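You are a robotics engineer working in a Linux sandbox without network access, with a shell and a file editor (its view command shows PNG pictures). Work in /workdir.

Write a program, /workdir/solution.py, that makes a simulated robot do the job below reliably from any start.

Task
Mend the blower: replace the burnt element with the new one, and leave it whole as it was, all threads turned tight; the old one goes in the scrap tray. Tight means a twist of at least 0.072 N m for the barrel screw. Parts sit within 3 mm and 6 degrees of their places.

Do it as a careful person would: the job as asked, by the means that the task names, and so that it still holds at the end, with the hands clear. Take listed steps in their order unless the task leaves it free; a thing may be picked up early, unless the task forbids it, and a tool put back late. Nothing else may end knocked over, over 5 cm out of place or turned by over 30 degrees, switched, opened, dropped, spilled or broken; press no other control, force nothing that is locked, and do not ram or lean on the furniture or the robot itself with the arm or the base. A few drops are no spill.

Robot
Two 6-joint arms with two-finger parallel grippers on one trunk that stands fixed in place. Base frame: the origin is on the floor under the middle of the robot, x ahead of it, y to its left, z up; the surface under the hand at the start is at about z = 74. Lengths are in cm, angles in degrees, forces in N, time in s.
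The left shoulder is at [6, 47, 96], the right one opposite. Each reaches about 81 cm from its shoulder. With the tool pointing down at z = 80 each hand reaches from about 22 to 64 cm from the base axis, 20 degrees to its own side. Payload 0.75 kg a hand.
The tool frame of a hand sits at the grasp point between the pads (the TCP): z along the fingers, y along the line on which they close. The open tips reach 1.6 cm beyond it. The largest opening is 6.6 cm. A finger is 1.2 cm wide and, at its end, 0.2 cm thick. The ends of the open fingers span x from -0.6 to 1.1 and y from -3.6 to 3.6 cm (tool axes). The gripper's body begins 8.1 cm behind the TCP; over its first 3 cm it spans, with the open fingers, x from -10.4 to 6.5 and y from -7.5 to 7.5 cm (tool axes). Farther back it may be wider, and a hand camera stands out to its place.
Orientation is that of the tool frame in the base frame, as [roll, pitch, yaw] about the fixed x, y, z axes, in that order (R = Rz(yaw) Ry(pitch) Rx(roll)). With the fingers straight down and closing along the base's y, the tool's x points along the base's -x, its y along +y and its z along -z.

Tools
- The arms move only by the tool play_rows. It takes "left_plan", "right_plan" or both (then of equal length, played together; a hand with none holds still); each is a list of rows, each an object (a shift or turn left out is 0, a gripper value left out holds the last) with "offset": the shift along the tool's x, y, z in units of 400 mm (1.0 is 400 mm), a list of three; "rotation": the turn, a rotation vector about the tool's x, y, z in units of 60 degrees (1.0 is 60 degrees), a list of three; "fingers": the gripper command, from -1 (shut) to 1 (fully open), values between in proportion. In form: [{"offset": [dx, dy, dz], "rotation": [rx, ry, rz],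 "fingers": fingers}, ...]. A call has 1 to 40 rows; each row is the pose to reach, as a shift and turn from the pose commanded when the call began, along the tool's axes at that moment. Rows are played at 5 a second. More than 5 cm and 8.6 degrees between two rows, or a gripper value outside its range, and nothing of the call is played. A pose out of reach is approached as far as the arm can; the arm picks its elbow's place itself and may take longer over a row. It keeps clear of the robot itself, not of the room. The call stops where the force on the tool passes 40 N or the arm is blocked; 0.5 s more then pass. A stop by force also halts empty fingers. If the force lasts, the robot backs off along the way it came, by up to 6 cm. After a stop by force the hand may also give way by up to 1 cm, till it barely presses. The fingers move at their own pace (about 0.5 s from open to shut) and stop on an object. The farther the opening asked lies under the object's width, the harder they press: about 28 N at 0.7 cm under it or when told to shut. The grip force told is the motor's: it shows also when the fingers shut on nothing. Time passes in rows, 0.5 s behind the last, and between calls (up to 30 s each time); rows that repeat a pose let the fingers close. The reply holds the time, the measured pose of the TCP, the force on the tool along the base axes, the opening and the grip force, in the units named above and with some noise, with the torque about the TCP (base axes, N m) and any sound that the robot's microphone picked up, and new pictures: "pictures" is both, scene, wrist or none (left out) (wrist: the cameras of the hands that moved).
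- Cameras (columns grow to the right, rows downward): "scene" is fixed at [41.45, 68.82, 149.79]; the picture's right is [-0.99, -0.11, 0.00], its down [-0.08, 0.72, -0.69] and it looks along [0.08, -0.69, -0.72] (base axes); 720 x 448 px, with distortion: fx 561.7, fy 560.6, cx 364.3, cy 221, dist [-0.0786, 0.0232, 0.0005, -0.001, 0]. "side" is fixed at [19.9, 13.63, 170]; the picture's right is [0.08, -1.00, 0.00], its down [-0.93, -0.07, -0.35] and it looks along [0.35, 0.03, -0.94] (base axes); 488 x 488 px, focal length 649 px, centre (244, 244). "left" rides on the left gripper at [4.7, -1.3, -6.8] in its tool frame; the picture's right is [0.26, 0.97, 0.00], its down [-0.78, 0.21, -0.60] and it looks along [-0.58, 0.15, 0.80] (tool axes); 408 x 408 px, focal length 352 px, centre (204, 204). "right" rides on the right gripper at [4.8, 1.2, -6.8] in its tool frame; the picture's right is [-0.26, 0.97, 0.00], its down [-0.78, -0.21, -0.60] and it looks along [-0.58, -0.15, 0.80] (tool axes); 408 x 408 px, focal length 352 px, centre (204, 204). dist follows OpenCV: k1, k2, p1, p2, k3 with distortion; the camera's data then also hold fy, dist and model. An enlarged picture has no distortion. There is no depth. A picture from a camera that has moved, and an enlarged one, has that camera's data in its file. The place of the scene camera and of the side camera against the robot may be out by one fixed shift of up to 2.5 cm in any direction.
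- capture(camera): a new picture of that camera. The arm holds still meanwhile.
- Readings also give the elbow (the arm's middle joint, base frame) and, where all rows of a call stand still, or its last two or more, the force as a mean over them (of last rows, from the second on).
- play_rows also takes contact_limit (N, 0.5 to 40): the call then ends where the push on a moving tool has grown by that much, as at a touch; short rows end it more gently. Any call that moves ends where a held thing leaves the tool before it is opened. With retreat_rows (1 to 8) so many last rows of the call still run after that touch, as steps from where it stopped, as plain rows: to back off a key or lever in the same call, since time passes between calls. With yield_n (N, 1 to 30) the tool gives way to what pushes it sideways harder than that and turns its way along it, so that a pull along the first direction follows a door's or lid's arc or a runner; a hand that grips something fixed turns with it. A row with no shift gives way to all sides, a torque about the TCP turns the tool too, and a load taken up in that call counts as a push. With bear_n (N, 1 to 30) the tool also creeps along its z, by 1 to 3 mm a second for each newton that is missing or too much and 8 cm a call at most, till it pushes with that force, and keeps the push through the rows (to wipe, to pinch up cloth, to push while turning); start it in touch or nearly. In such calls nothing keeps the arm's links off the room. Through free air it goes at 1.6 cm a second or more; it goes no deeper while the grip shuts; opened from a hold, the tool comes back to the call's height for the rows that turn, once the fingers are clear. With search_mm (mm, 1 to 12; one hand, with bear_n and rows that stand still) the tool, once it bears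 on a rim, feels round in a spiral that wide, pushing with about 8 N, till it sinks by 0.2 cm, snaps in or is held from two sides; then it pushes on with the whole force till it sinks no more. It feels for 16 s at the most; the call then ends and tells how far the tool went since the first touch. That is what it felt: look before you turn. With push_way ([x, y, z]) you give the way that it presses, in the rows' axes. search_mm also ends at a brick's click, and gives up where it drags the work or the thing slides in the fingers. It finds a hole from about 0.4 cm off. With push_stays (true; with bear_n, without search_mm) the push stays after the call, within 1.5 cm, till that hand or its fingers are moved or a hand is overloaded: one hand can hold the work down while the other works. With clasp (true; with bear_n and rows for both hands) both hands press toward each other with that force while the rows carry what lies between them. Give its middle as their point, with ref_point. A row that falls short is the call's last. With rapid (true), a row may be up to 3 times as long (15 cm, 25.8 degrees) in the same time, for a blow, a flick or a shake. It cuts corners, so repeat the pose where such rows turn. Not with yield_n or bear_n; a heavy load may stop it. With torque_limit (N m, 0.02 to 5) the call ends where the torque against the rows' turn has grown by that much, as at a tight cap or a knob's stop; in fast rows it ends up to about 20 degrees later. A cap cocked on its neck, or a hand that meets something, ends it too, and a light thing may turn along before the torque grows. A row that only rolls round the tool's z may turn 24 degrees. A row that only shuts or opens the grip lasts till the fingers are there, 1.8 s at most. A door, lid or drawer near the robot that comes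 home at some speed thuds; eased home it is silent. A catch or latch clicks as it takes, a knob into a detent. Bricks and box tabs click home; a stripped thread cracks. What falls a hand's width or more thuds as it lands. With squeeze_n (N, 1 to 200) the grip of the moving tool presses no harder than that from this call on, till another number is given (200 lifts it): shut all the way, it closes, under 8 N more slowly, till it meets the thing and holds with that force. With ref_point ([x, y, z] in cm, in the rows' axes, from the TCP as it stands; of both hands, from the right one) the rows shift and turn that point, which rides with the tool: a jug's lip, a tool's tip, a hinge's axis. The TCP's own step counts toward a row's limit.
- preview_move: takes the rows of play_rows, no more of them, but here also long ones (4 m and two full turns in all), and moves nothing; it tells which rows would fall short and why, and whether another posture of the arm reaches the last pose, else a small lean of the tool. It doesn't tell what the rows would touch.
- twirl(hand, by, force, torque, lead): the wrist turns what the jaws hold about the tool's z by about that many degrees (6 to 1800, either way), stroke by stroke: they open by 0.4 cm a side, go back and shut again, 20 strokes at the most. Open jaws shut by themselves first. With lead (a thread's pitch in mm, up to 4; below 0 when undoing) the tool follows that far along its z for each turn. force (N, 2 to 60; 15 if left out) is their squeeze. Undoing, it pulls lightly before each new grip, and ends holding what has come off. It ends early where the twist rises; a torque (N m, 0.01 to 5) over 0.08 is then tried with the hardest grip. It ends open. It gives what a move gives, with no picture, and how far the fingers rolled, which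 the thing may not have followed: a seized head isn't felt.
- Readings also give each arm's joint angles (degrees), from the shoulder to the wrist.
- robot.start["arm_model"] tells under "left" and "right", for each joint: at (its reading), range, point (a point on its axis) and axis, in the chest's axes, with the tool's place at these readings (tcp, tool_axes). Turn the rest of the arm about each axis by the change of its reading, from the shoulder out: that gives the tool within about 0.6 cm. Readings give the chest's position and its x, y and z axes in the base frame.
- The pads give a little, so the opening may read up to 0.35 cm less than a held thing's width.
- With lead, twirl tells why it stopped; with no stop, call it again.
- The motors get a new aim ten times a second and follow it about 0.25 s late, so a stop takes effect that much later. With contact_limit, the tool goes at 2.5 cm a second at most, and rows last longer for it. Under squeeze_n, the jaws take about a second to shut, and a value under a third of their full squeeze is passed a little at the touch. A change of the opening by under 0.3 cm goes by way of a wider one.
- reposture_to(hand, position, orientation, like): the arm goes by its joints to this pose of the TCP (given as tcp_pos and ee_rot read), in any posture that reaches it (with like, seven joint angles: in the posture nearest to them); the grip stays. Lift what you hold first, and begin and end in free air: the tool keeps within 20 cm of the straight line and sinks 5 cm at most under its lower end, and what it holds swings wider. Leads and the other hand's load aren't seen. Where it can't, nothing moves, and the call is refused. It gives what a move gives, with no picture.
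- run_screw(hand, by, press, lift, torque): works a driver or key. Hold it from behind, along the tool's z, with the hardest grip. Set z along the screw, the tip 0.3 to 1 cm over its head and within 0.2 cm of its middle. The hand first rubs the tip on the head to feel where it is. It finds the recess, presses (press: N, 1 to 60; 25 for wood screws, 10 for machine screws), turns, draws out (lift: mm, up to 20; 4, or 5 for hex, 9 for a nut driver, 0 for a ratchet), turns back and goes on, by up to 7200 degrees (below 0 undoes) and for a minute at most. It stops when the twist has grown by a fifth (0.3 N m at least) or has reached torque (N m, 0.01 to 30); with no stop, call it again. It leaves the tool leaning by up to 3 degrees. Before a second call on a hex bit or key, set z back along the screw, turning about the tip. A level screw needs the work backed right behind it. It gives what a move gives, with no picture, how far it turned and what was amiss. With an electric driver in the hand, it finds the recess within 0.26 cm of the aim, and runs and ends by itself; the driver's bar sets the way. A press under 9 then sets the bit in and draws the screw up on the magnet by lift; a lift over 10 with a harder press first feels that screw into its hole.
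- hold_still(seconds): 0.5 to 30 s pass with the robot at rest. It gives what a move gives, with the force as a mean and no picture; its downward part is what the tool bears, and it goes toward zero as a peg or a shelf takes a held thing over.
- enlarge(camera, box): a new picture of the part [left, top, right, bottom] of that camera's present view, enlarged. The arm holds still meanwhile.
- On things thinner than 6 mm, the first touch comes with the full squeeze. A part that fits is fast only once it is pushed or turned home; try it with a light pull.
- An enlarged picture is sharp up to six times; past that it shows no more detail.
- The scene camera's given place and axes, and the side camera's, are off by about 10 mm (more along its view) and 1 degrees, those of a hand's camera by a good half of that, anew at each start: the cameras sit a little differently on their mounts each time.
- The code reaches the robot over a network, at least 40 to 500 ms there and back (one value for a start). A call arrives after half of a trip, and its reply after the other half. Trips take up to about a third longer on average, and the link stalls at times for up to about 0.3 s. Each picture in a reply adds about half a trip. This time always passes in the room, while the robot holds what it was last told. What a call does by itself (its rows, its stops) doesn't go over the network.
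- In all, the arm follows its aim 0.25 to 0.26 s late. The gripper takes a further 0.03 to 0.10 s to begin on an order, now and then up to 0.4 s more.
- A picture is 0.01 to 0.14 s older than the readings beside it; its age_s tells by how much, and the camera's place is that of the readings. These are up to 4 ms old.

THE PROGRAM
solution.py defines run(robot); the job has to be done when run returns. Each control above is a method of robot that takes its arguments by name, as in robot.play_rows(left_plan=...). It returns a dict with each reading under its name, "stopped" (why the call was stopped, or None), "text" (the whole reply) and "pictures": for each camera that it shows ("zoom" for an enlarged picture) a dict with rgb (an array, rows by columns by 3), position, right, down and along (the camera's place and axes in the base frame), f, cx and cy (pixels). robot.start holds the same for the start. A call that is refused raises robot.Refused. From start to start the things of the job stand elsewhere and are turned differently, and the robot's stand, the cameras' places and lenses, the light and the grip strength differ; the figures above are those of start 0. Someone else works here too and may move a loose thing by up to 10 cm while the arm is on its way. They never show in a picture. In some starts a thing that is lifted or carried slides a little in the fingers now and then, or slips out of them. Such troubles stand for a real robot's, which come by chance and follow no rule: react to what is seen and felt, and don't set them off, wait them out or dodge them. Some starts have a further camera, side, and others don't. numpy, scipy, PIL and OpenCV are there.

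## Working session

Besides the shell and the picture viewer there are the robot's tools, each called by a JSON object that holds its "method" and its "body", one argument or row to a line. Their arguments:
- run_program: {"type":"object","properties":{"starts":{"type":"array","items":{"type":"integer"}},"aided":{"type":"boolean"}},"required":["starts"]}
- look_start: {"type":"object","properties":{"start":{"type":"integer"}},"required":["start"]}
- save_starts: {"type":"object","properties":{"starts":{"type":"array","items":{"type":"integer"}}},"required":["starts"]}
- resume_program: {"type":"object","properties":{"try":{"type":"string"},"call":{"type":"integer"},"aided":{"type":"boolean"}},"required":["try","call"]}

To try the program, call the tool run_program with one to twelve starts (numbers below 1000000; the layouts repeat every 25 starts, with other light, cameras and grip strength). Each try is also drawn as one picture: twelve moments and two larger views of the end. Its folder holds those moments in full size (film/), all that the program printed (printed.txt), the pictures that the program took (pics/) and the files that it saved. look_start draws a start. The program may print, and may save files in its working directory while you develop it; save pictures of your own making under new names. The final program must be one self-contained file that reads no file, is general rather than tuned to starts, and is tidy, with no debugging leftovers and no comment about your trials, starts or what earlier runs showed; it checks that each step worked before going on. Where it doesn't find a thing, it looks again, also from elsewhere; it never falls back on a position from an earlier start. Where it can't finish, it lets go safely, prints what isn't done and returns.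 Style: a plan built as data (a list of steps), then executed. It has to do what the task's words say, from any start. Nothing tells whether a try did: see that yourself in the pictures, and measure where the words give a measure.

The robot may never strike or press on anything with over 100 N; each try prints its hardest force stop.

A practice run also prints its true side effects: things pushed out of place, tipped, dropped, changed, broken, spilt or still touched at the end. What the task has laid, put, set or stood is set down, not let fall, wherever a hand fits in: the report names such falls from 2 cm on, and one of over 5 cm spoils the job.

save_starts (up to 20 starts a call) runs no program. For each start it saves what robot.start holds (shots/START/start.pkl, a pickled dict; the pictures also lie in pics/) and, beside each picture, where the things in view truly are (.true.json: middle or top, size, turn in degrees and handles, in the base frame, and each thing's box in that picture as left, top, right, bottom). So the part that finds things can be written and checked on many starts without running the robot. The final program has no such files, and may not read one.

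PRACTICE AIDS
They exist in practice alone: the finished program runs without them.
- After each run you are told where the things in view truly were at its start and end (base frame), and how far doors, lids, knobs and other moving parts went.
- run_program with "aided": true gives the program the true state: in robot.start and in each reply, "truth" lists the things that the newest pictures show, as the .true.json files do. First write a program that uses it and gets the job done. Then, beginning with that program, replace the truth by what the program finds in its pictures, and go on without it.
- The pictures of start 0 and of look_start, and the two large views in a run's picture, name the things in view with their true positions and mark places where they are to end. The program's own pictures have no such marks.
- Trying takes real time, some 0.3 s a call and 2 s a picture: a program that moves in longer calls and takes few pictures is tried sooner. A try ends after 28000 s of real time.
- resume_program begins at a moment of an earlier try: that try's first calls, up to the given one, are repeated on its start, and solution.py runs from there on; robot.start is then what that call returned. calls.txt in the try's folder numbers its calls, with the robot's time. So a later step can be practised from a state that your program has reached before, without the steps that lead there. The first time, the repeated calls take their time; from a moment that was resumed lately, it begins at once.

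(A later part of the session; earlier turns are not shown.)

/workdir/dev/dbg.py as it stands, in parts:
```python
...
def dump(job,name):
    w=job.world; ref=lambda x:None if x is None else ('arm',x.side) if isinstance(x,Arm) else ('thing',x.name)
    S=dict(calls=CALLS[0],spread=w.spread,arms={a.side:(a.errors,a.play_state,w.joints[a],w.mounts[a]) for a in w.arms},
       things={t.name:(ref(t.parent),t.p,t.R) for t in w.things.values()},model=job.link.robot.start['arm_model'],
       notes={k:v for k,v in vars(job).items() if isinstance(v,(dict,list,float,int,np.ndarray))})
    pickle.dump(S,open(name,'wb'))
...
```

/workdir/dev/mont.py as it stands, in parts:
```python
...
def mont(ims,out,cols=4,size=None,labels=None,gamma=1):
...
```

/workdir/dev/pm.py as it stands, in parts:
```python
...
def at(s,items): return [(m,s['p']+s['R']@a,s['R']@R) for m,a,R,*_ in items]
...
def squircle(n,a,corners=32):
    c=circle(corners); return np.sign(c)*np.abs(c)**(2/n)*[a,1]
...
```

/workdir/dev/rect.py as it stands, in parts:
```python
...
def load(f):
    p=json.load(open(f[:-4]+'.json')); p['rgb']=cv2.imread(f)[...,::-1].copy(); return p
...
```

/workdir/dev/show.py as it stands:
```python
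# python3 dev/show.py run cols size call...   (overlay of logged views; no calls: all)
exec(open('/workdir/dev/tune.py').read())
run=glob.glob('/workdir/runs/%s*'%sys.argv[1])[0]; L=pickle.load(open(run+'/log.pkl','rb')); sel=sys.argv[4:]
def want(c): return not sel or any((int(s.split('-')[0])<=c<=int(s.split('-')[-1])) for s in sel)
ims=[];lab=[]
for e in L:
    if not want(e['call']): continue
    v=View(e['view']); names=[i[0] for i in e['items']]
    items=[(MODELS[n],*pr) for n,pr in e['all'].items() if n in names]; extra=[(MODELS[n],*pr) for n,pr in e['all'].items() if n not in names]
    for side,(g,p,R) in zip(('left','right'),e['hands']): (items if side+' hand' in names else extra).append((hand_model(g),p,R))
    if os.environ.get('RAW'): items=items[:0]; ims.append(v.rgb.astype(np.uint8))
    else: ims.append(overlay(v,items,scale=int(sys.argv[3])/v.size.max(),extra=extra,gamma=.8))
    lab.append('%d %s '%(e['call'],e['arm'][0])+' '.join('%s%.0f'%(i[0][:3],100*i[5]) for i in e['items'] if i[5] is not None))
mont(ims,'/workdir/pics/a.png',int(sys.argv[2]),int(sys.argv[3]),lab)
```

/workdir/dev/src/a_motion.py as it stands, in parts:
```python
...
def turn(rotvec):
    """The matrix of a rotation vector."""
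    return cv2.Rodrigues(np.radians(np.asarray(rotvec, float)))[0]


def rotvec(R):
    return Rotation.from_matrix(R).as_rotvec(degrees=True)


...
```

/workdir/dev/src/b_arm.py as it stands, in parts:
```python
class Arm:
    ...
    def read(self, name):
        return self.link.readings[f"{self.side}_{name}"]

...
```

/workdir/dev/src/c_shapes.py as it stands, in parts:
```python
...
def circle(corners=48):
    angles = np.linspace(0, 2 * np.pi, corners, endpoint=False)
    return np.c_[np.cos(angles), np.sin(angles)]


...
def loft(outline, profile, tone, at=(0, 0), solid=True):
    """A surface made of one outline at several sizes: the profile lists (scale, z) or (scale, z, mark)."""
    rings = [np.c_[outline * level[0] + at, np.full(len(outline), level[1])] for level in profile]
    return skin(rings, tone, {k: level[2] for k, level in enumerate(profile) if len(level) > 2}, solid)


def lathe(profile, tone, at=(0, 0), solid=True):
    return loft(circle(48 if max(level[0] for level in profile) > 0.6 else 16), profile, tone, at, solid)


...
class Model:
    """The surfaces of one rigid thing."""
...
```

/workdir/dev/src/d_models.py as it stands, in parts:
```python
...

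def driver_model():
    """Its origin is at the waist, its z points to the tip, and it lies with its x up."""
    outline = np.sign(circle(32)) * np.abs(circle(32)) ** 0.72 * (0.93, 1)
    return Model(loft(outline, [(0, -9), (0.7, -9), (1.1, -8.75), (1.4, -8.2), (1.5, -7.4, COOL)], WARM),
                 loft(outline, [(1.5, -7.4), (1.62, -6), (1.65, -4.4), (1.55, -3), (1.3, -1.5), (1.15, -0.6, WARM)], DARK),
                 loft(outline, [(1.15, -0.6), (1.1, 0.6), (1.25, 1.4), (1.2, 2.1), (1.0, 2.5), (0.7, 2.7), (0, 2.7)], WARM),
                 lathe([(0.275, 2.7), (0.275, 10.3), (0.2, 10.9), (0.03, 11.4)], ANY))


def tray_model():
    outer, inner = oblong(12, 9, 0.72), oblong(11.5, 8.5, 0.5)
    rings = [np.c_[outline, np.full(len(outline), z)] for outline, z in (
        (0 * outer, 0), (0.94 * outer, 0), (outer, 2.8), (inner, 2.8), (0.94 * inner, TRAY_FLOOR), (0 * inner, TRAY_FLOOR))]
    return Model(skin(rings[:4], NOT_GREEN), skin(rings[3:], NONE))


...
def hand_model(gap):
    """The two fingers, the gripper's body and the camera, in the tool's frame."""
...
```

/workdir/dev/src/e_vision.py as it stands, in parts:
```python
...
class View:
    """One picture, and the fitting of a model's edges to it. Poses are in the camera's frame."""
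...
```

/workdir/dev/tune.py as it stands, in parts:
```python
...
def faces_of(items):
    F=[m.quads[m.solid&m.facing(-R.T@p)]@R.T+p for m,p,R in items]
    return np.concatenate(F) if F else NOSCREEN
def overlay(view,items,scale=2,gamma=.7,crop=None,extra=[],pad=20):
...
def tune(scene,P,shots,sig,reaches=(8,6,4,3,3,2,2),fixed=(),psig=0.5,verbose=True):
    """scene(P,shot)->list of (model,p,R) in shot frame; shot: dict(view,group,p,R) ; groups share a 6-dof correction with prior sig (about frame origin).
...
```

View /workdir/pics/a.png

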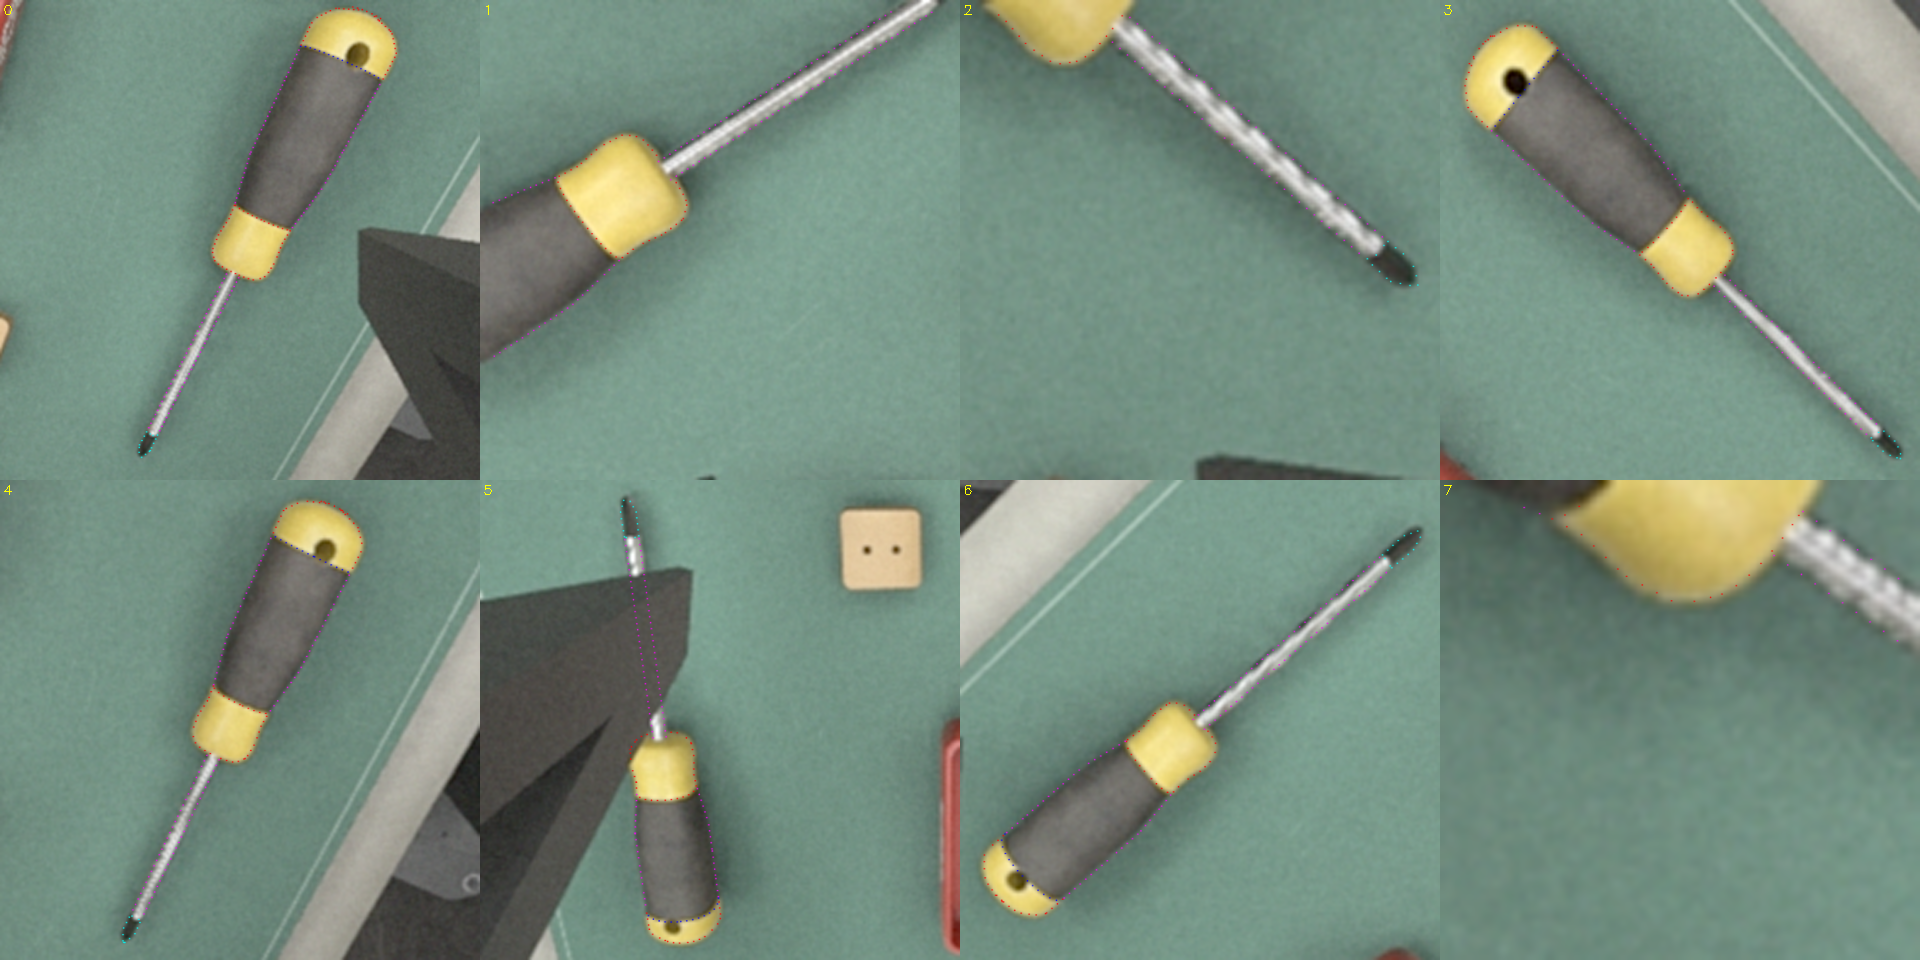

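```bash
cd /workdir; python3 - <<'E'
import re
s=open('dev/src/d_models.py').read()
a=s.index('def driver_model'); b=s.index('def tray_model')
s=s[:a]+'''def driver_model():
    """Its origin is in the collar, its z points to the tip, and it lies with its x up."""
    outline = np.sign(circle(32)) * np.abs(circle(32)) ** 0.87 * (0.91, 1)
    return Model(loft(outline, [(0, -9), (0.7, -8.98), (1.2, -8.8), (1.55, -8.4), (1.63, -7.45, COOL)], WARM),
                 loft(outline, [(1.63, -7.45), (1.61, -4.8), (1.58, -3.3), (1.39, -2.1), (1.255, -1.32, WARM)], NOT_GREEN),
                 loft(outline, [(1.255, -1.32), (1.21, -0.7), (1.31, 0.1), (1.26, 0.78), (1.0, 1.08), (0, 1.08)], WARM),
                 lathe([(0.272, 1.08), (0.272, 9.9, DARK)], NOT_GREEN),
                 lathe([(0.28, 9.9), (0.27, 10.8), (0.05, 11.4), (0, 11.4)], DARK))


'''+s[b:]
open('dev/src/d_models.py','w').write(s)
E
```

```text
(no output)
```

{"method": "run_program", "body": {
  "starts": [0],
  "aided": true
}}

```text
start 0: the program ran to its end; ended at 186 s after 97 calls; force stops 0; side effects: none; picture: runs/052_start0/film.png
truly, at the start (base frame, cm): steel barrel middle [45.5, 24.0, 88.1], turned -90.0 degrees; heat guard middle [45.5, 24.0, 87.3], turned -90.0 degrees; new element middle [54.9, 2.4, 76.1], turned -71.0 degrees; nozzle middle [45.5, 24.0, 93.5], turned -90.0 degrees; scrap tray top [51.0, -6.0, 75.3], turned -90.0 degrees; cross screwdriver middle [34.0, 0.0, 76.4], turned 90.0 degrees; hand blower middle [49.2, 24.0, 79.8], turned -90.0 degrees; blower kit board middle [44.0, 24.0, 74.9], turned -90.0 degrees; scrap tray middle [51.0, -6.0, 76.3], turned -90.0 degrees
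truly, at the end (base frame, cm): steel barrel middle [45.5, 24.0, 88.1], turned -90.0 degrees; heat guard middle [45.5, 24.0, 87.3], turned -90.0 degrees; new element middle [54.9, 2.4, 76.1], turned -71.0 degrees; nozzle middle [45.5, 24.0, 93.5], turned -90.0 degrees; scrap tray top [51.0, -6.0, 75.3], turned -90.0 degrees; scrap tray middle [51.0, -6.0, 76.3], turned -90.0 degrees; cross screwdriver middle [34.0, 0.0, 76.4], turned 90.0 degrees; hand blower middle [49.2, 24.0, 79.8], turned -90.0 degrees; blower kit board middle [44.0, 24.0, 74.9], turned -90.0 degrees; blower leaflet middle [80.6, 15.7, 87.3], turned -108.0 degrees
[ 0.93 -1.01  0.21 -0.03 -1.83  0.89] [ 0.    0.3  -0.26 -0.16 -0.24  0.  ] [-0.17 -0.32  0.1   0.52  0.04 -0.48] [-0.01 -0.01 -0.01 -0.07 -0.04  0.02]
[-0.43 -0.09 -0.23 -0.74  1.98  1.9 ] [ 0.   -0.4   0.01 -0.08  0.34  0.  ] [-0.12 -0.18  0.57  0.17 -0.18 -0.53] [ 0.    0.   -0.01  0.01 -0.01 -0.  ]
   = 45 blower err[ 0.46 -0.54  0.49] tilt 0.1/0 yaw -1/-90.0; nozzle err[ 0.36 -0.47  0.5 ] tilt 0.4/0 yaw -1/-90.0; tray err[-0.02 -0.59  0.57] tilt 0.3/0 yaw 89/-90.0; driver err[ 0.07 -0.4   0.4 ] tilt 90.2/0 yaw 90/90.0; new element err[ 0.96 -0.46  0.46] tilt 90.0/90 yaw -162/-71.0
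[45.92 23.47 75.34] [-0.13 -0.05 -0.72] [-0.01  0.02  9.5 ]
[97] 126.62944006919861 185.2
```

```bash
cd /workdir; python3 dev/show.py 052 7 280 46-97
```

```text
(no output)
```

View /workdir/pics/a.png

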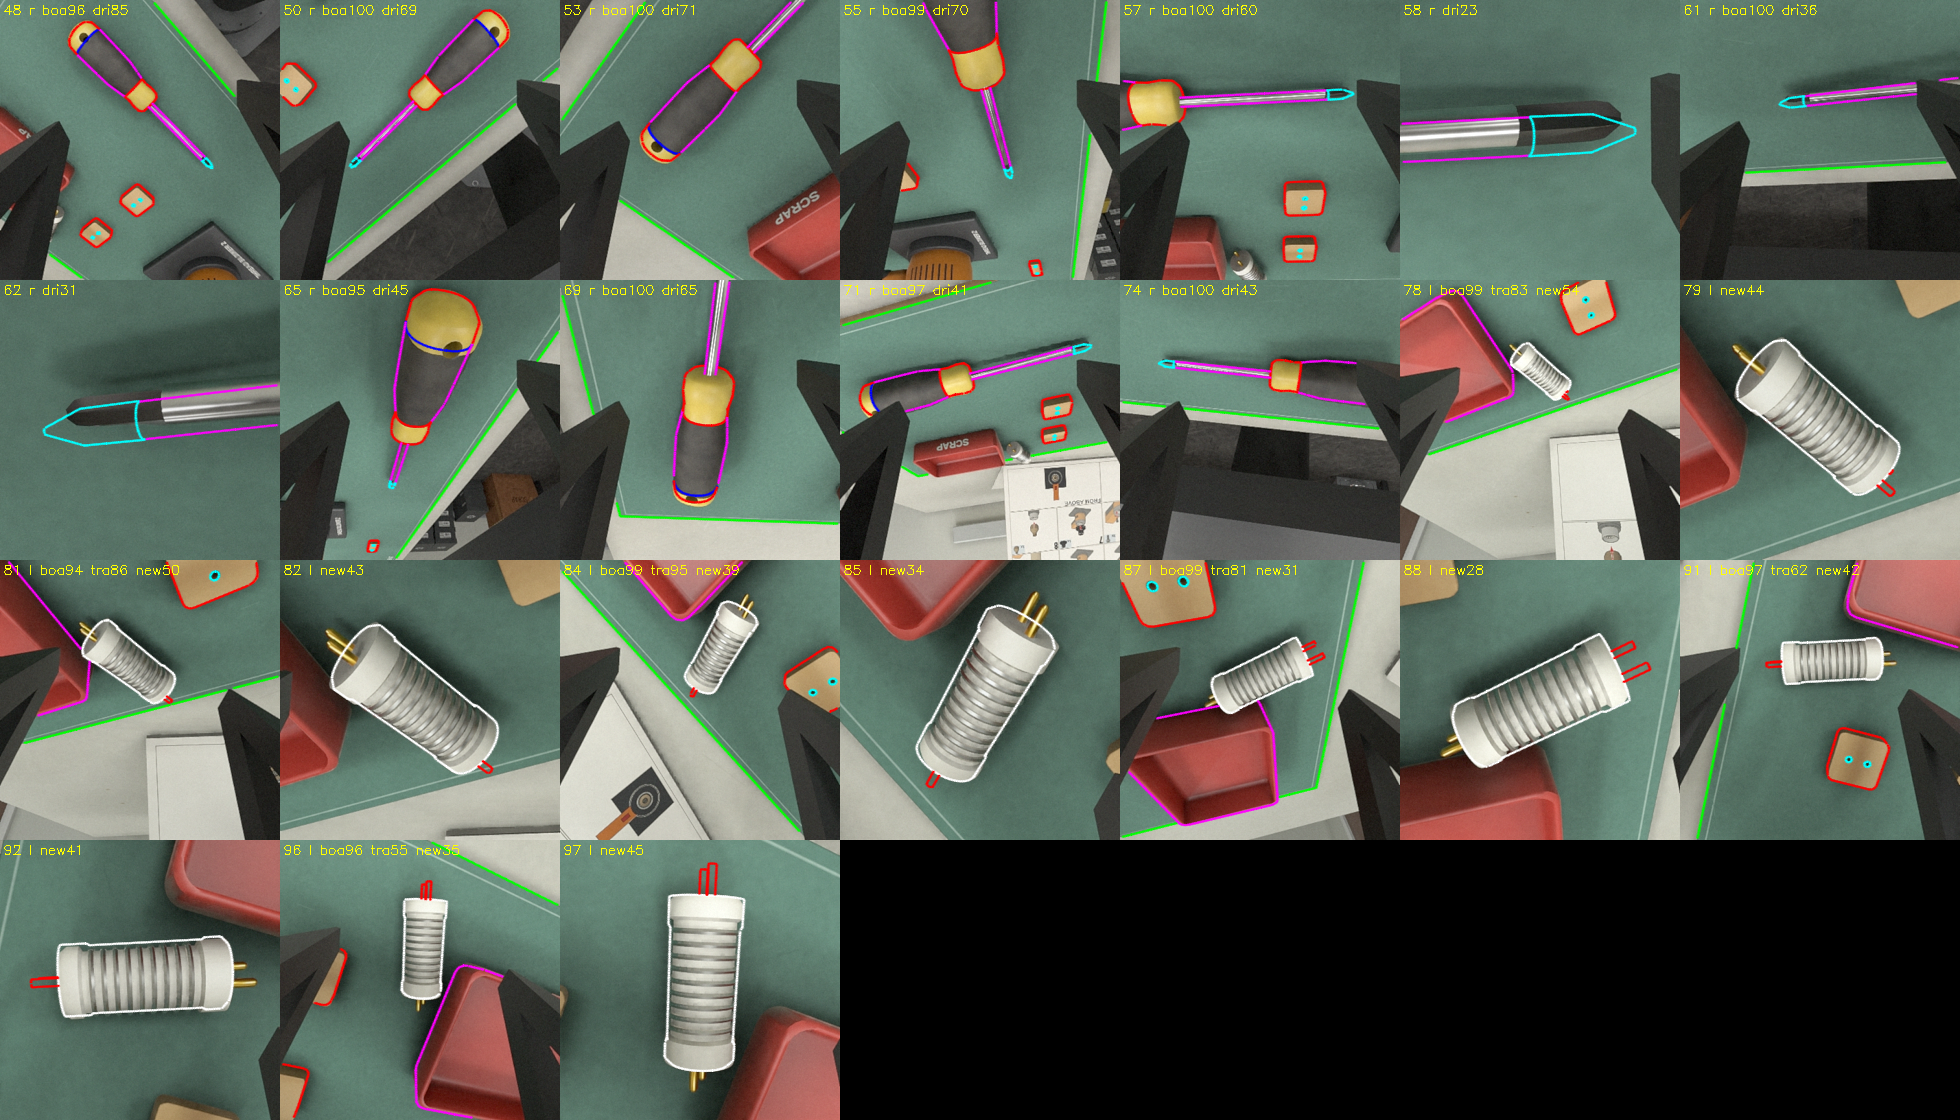

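```bash
cd /workdir; cat > dev/t_drv3.py <<'E'
exec(open('/workdir/dev/pm.py').read())
US=[0,.08,.3,.7,1.55,2.8,4.2,5.7,6.9,7.68,8.3,9.1,9.6,9.9,10.08]
P={**{'d%d'%k:r for k,r in enumerate([.5,.9,1.25,1.55,1.63,1.62,1.61,1.58,1.39,1.255,1.21,1.31,1.28,1.15,.9])},'du1':1.55,'du2':7.68,'due':10.08,'dn':2.3,'da':.91,'dsr':.272,'dsh':18.9,'dtr':.27,'dtu':19.9,'du0':0,'dtip':20.4,'dte':.06,
   'x':0,'y':0,'z':0,'rx':0,'ry':0,'rz':0}
def driver(P):
    u=list(US); u[0]=P['du0']; u[4]=P['du1']; u[9]=P['du2']; u[14]=P['due']; pr=[(P['d%d'%k],x-9) for k,x in enumerate(u)]; o=squircle(P['dn'],P['da'])
    return Model(loft(o,[(0,pr[0][1])]+pr[:4]+[pr[4]+(COOL,)],WARM),loft(o,pr[4:9]+[pr[9]+(WARM,)],NOT_GREEN),loft(o,pr[9:]+[(0,P['due']-9)],WARM),
      lathe([(P['dsr'],P['due']-9),(P['dsr'],P['dsh']-9,DARK)],NOT_GREEN),lathe([(P['dsr'],P['dsh']-9),(P['dtr'],P['dtu']-9),(P['dte'],P['dtip']-9),(0,P['dtip']-9)],DARK))
def scene(P,s): return [(driver(P),vec(P['x'],P['y'],P['z']),turn([P['rx']*5,P['ry']*5,P['rz']*20]))]
if __name__=='__main__':
    shots=[]
    for e in pickle.load(open('runs/052_start0/log.pkl','rb')):
        if 48<=e['call']<=74:
            p,R=e['all']['driver']
            shots.append(dict(view=View(e['view']),call=e['call'],group={58:57,62:61}.get(e['call'],e['call']),p=p,R=R,key=1,screen=faces_of([(hand_model(g),a,b) for g,a,b in e['hands']])))
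    sig=vec(.12,.12,.2,.2,.2,.2)
    tune(scene,P,[s for s in shots],sig,reaches=(20,12,8,5),fixed=[k for k in P if k not in 'x y z rx ry rz'.split()],psig=1)
    tune(scene,P,shots,sig,reaches=(6,5,4,3,2),fixed=['dtip','du0'],psig=.2)
    pickle.dump(P,open('dev/drv3.pkl','wb'))
    for s in shots: print(s['call'],s['R0'].T@(s['p']-s['p0']),s['R0'].T@rotvec(s['R']@s['R0'].T))
    mont([overlay(s['view'],at(s,scene(P,s)),crop=[0],pad=8) for s in shots],'pics/a.png',4,480)
E
python3 dev/t_drv3.py
```

```text
20 median 1.10 in1 0.47
12 median 0.73 in1 0.60
8 median 0.70 in1 0.62
5 median 0.68 in1 0.61
x=-0.126(0.049), y=0.003(0.041), z=0.020(0.041), rx=-0.033(0.014), ry=-0.592(0.018), rz=-0.185(0.036)
6 median 0.68 in1 0.62
5 median 0.48 in1 0.72
4 median 0.44 in1 0.75
3 median 0.42 in1 0.76
2 median 0.40 in1 0.78
d0=0.698(0.078), d1=0.948(0.031), d2=1.270(0.020), d3=1.592(0.009), d4=1.607(0.007), d5=1.601(0.008), d6=1.586(0.007), d7=1.560(0.007), d8=1.383(0.007), d9=1.228(0.005), d10=1.194(0.006), d11=1.284(0.007), d12=1.296(0.007), d13=1.193(0.011), d14=0.934(0.019), du1=1.654(0.014), du2=7.739(0.014), due=10.133(0.016), dn=2.636(0.035), da=0.953(0.006), dsr=0.237(0.001), dsh=18.919(0.013), dtr=0.235(0.003), dtu=19.958(0.019), dte=0.065(0.007), x=-0.089(0.049), y=0.001(0.040), z=-0.067(0.041), rx=-0.018(0.014), ry=-0.404(0.024), rz=-0.558(0.025)
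48 [-0.    0.03 -0.03] [-0.02 -0.07 -0.  ]
50 [-0.04 -0.   -0.04] [-0.09  0.04  0.  ]
53 [ 0.03  0.03 -0.03] [-0.16 -0.13 -0.03]
55 [ 0.02  0.02 -0.03] [ 0.01 -0.24  0.  ]
57 [0.03 0.02 0.01] [-0.05 -0.02 -0.01]
58 [0.03 0.02 0.01] [-0.05 -0.02 -0.01]
61 [-0.42 -0.38  0.23] [0.26 0.03 0.01]
62 [-0.42 -0.38  0.23] [0.26 0.03 0.01]
65 [ 0.02 -0.02 -0.01] [ 0.16 -0.05  0.03]
69 [-0.02  0.03 -0.04] [-0.12  0.03 -0.01]
71 [-0.    0.19 -0.04] [-0.28  0.28 -0.03]
74 [ 0.04 -0.11 -0.02] [0.32 0.17 0.01]
```

View /workdir/pics/a.png

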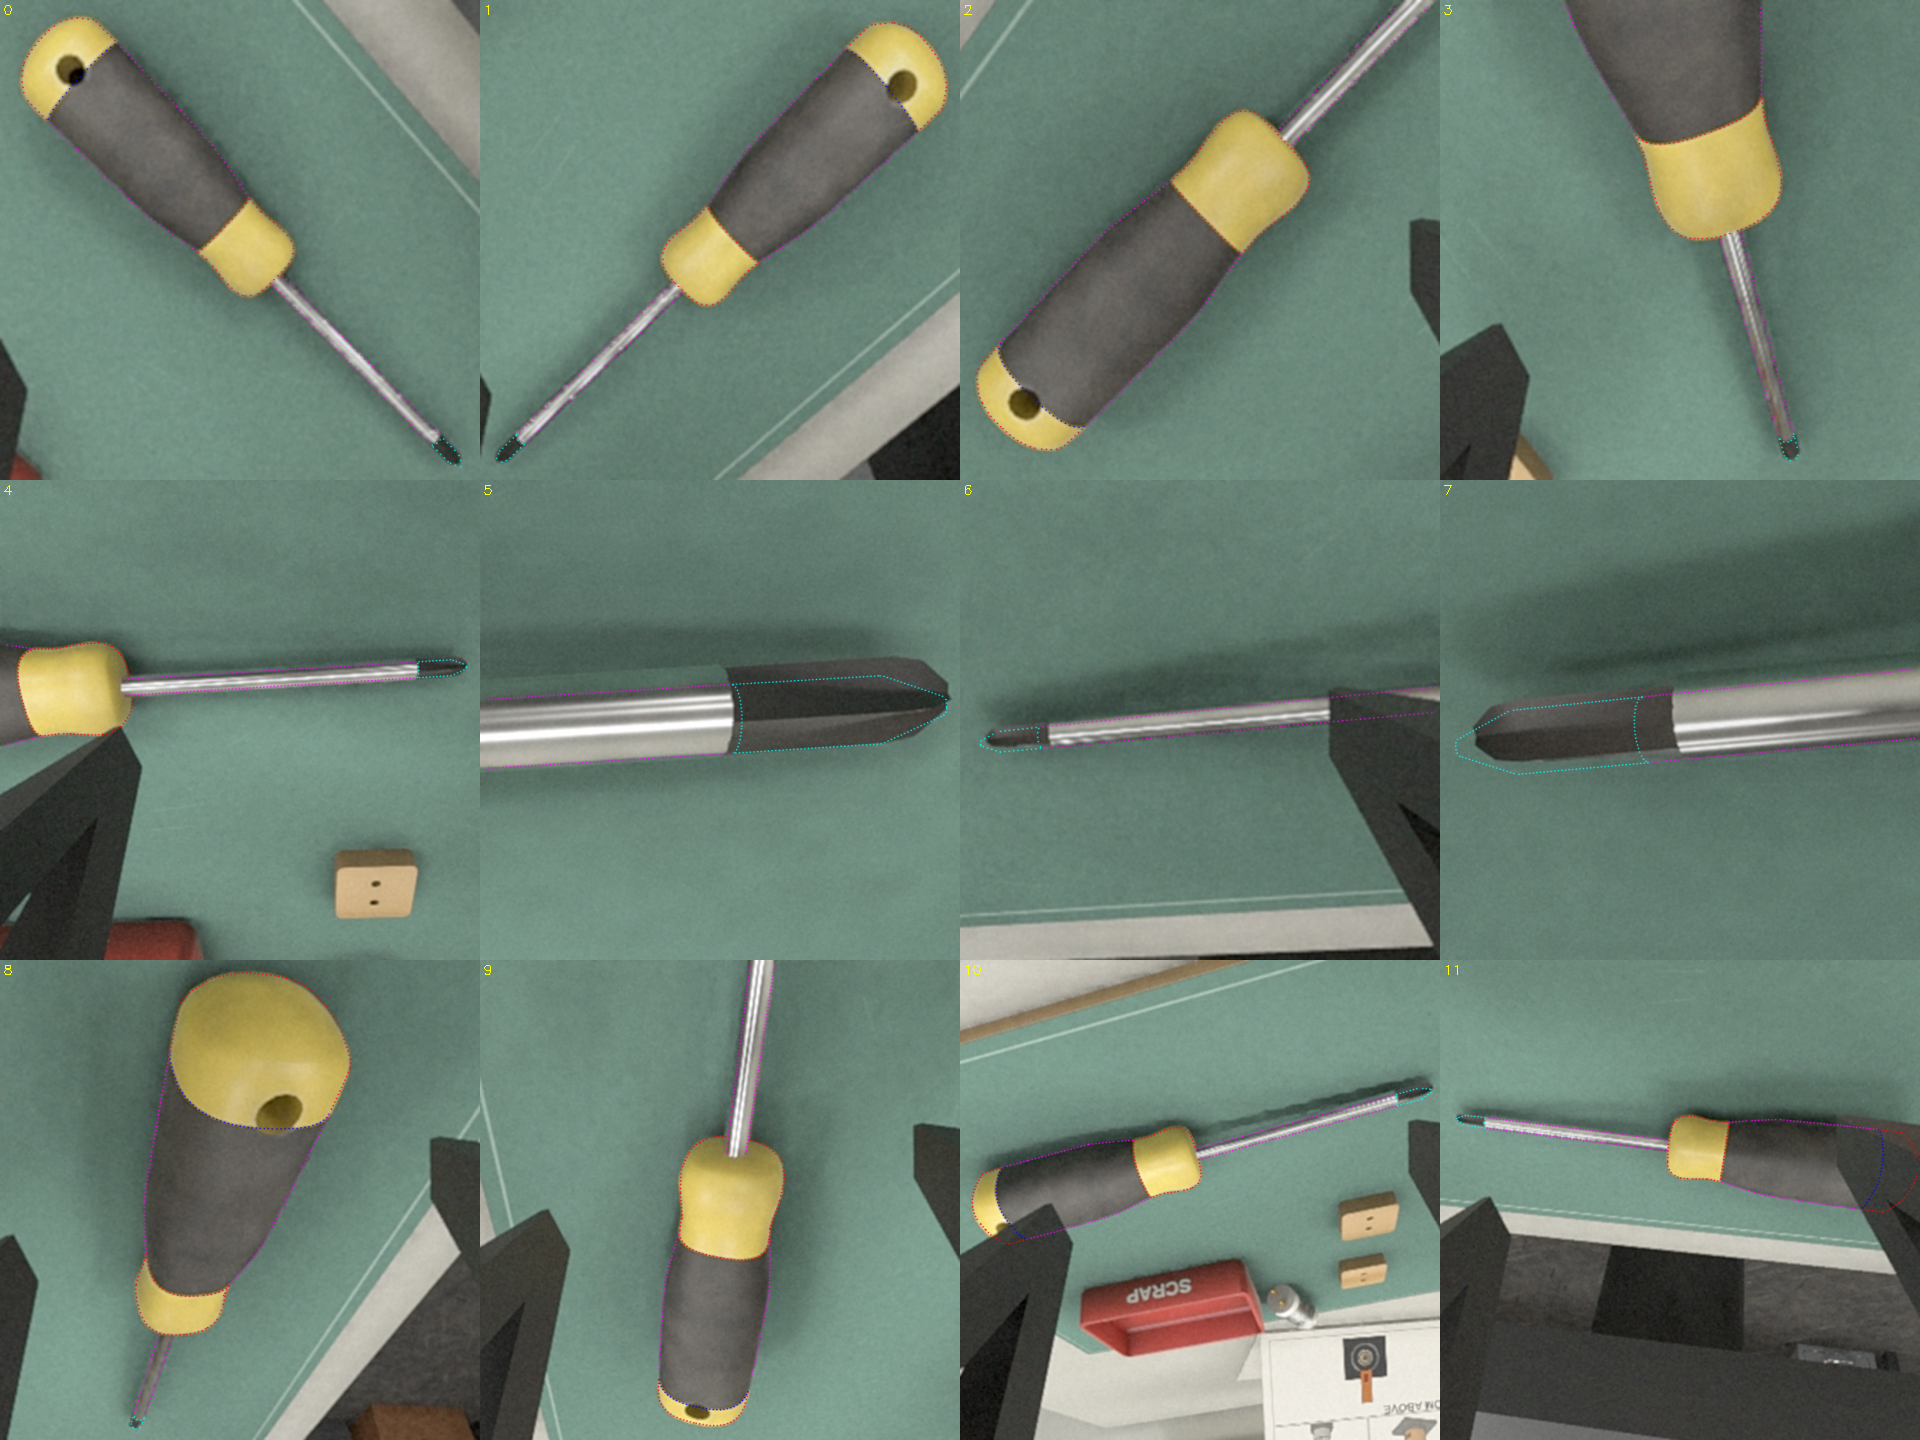

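```bash
cd /workdir; sed -i "s/(P\['dsr'\],P\['dsh'\]-9,DARK)\],NOT_GREEN)/(P['dsr'],P['dsh']-9,DARK)],NONE)/; s/'dsr':.272/'dsr':.29/; s/'dtr':.27/'dtr':.29/; s/'rx':0,'ry':0,'rz':0/'rx':0,'ry':-.4,'rz':-.5/" dev/t_drv3.py; python3 dev/t_drv3.py | tail -14; cp pics/a.png pics/b.png
cat > dev/t_el.py <<'E'
exec(open('/workdir/dev/pm.py').read())
P=dict(r0=1.12,z0=.9,m=1.0,z1=4.6,r1=1.12,h=5.2,c=.08,p=.12,pl=.9,px=.6,roll=0,x=0,y=0,z=0,rx=0,ry=0)
def element(P):
    return Model(lathe([(0,0),(P['r0']-P['c'],0),(P['r0'],P['c']),(P['r0'],P['z0']),(P['m'],P['z0']+.01)],PALE),lathe([(P['m'],P['z0']),(P['m'],P['z1'])],PALE),
       lathe([(P['m'],P['z1']-.01),(P['r1'],P['z1']),(P['r1'],P['h']-P['c']),(P['r1']-P['c'],P['h']),(0,P['h'])],PALE),
       *[lathe([(0,-P['pl']),(P['p']*.6,-P['pl']+.03),(P['p'],-P['pl']+.12),(P['p'],0)],WARM,(s*P['px'],0)) for s in(-1,1)])
def scene(P,s): return [(element(P),vec(P['x'],P['y'],P['z']),turn([P['rx']*5,P['ry']*5,P['roll']*30]))]
shots=[]
for e in pickle.load(open('runs/052_start0/log.pkl','rb')):
    if 78<=e['call']:
        p,R=e['all']['new element']; p=p+R[:,2]*5.2; R=R@turn([180,0,0])
        shots.append(dict(view=View(e['view']),call=e['call'],group=len(shots)//2,p=p,R=R,key=1,screen=faces_of([(hand_model(g),a,b) for g,a,b in e['hands']])))
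PINS=Model(*[lathe([(0,-.9),(.12,-.8),(.12,0)],WARM,(s*.6,0)) for s in(-1,1)])
body=Model(lathe([(0,0),(1.14,0),(1.14,5.2),(0,5.2)],NONE))
for s in shots:
    v=s['view']; out=[]
    for flip in (0,1):
        p,R=(s['p'],s['R']) if not flip else (s['p']+s['R'][:,2]*5.2,s['R']@turn([180,0,0]))
        sc=[]
        for roll in range(0,180,15):
            R2=R@turn(Z*roll); _,_,found,n=v.fit(PINS,p,R2,np.diag(vec(.04,.04,.04,1,1,1)**2),np.concatenate([s['screen'],faces_of([(body,p,R2)])])); sc.append(found)
        out.append('%d:%.2f'%(np.argmax(sc)*15,max(sc)))
    print(s['call'],out)
sig=vec(.12,.12,.2,.2,.2,.2)
P['roll']=float(sys.argv[1])/30
tune(scene,P,shots,sig,reaches=(12,8,5),fixed=[k for k in P if k not in 'x y z rx ry roll'.split()],psig=1)
tune(scene,P,shots,sig,reaches=(6,5,4,3,2),fixed=['h'],psig=.2)
mont([overlay(s['view'],at(s,scene(P,s)),crop=[0],pad=8) for s in shots[1::2]],'pics/a.png',3,600)
E
python3 dev/t_el.py 0
```

```text
2 median 0.27 in1 0.85
d0=0.717(0.073), d1=0.949(0.030), d2=1.276(0.019), d3=1.595(0.009), d4=1.600(0.007), d5=1.599(0.008), d6=1.584(0.007), d7=1.562(0.006), d8=1.382(0.007), d9=1.233(0.005), d10=1.195(0.006), d11=1.289(0.006), d12=1.295(0.007), d13=1.187(0.011), d14=0.936(0.021), du1=1.634(0.014), du2=7.710(0.014), due=10.110(0.015), dn=2.600(0.034), da=0.953(0.006), dsr=0.299(0.002), dsh=18.841(0.008), dtr=0.298(0.002), dtu=20.022(0.014), dte=0.123(0.007), x=-0.101(0.049), y=0.007(0.041), z=-0.068(0.041), rx=-0.004(0.015), ry=-0.492(0.024), rz=-0.501(0.026)
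48 [-0.01  0.02 -0.01] [-0.13 -0.12  0.  ]
50 [-0.02 -0.01 -0.02] [-0.18 -0.01 -0.01]
53 [ 0.    0.01 -0.01] [-0.1  -0.17 -0.01]
55 [ 0.02  0.01 -0.  ] [-0.06 -0.19  0.  ]
57 [0.02 0.01 0.03] [ 0.    0.07 -0.  ]
58 [0.02 0.01 0.03] [ 0.    0.07 -0.  ]
61 [-0.24 -0.15  0.03] [0.27 0.09 0.02]
62 [-0.24 -0.15  0.03] [0.27 0.09 0.02]
65 [ 0.05 -0.01 -0.03] [0.11 0.06 0.01]
69 [-0.05  0.01 -0.04] [-0.03  0.1  -0.01]
71 [0.01 0.1  0.01] [-0.02  0.07 -0.  ]
74 [ 0.04 -0.09  0.01] [0.13 0.12 0.  ]
78 ['150:0.67', '0:0.00']
79 ['150:0.53', '0:0.00']
81 ['150:0.53', '0:0.00']
82 ['150:0.53', '0:0.00']
84 ['15:0.64', '0:0.00']
85 ['15:0.65', '0:0.00']
87 ['150:0.62', '0:0.00']
88 ['135:0.65', '0:0.00']
91 ['150:0.68', '0:0.00']
92 ['165:0.71', '0:0.00']
96 ['150:0.82', '0:0.00']
97 ['165:0.68', '0:0.00']
12 median 1.64 in1 0.31
8 median 1.09 in1 0.47
5 median 1.03 in1 0.49
roll=-0.355(0.009), x=-0.002(0.067), y=-0.020(0.053), z=0.004(0.052), rx=0.081(0.018), ry=0.138(0.022)
6 median 1.03 in1 0.49
5 median 0.68 in1 0.61
4 median 0.58 in1 0.64
3 median 0.48 in1 0.71
2 median 0.44 in1 0.73
r0=1.158(0.002), z0=0.831(0.004), m=0.983(0.001), z1=4.588(0.006), r1=1.145(0.002), c=0.078(0.007), p=0.101(0.002), pl=0.878(0.006), px=0.607(0.006), roll=-0.722(0.006), x=-0.001(0.064), y=-0.030(0.052), z=0.026(0.050), rx=0.023(0.017), ry=0.033(0.025)
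```

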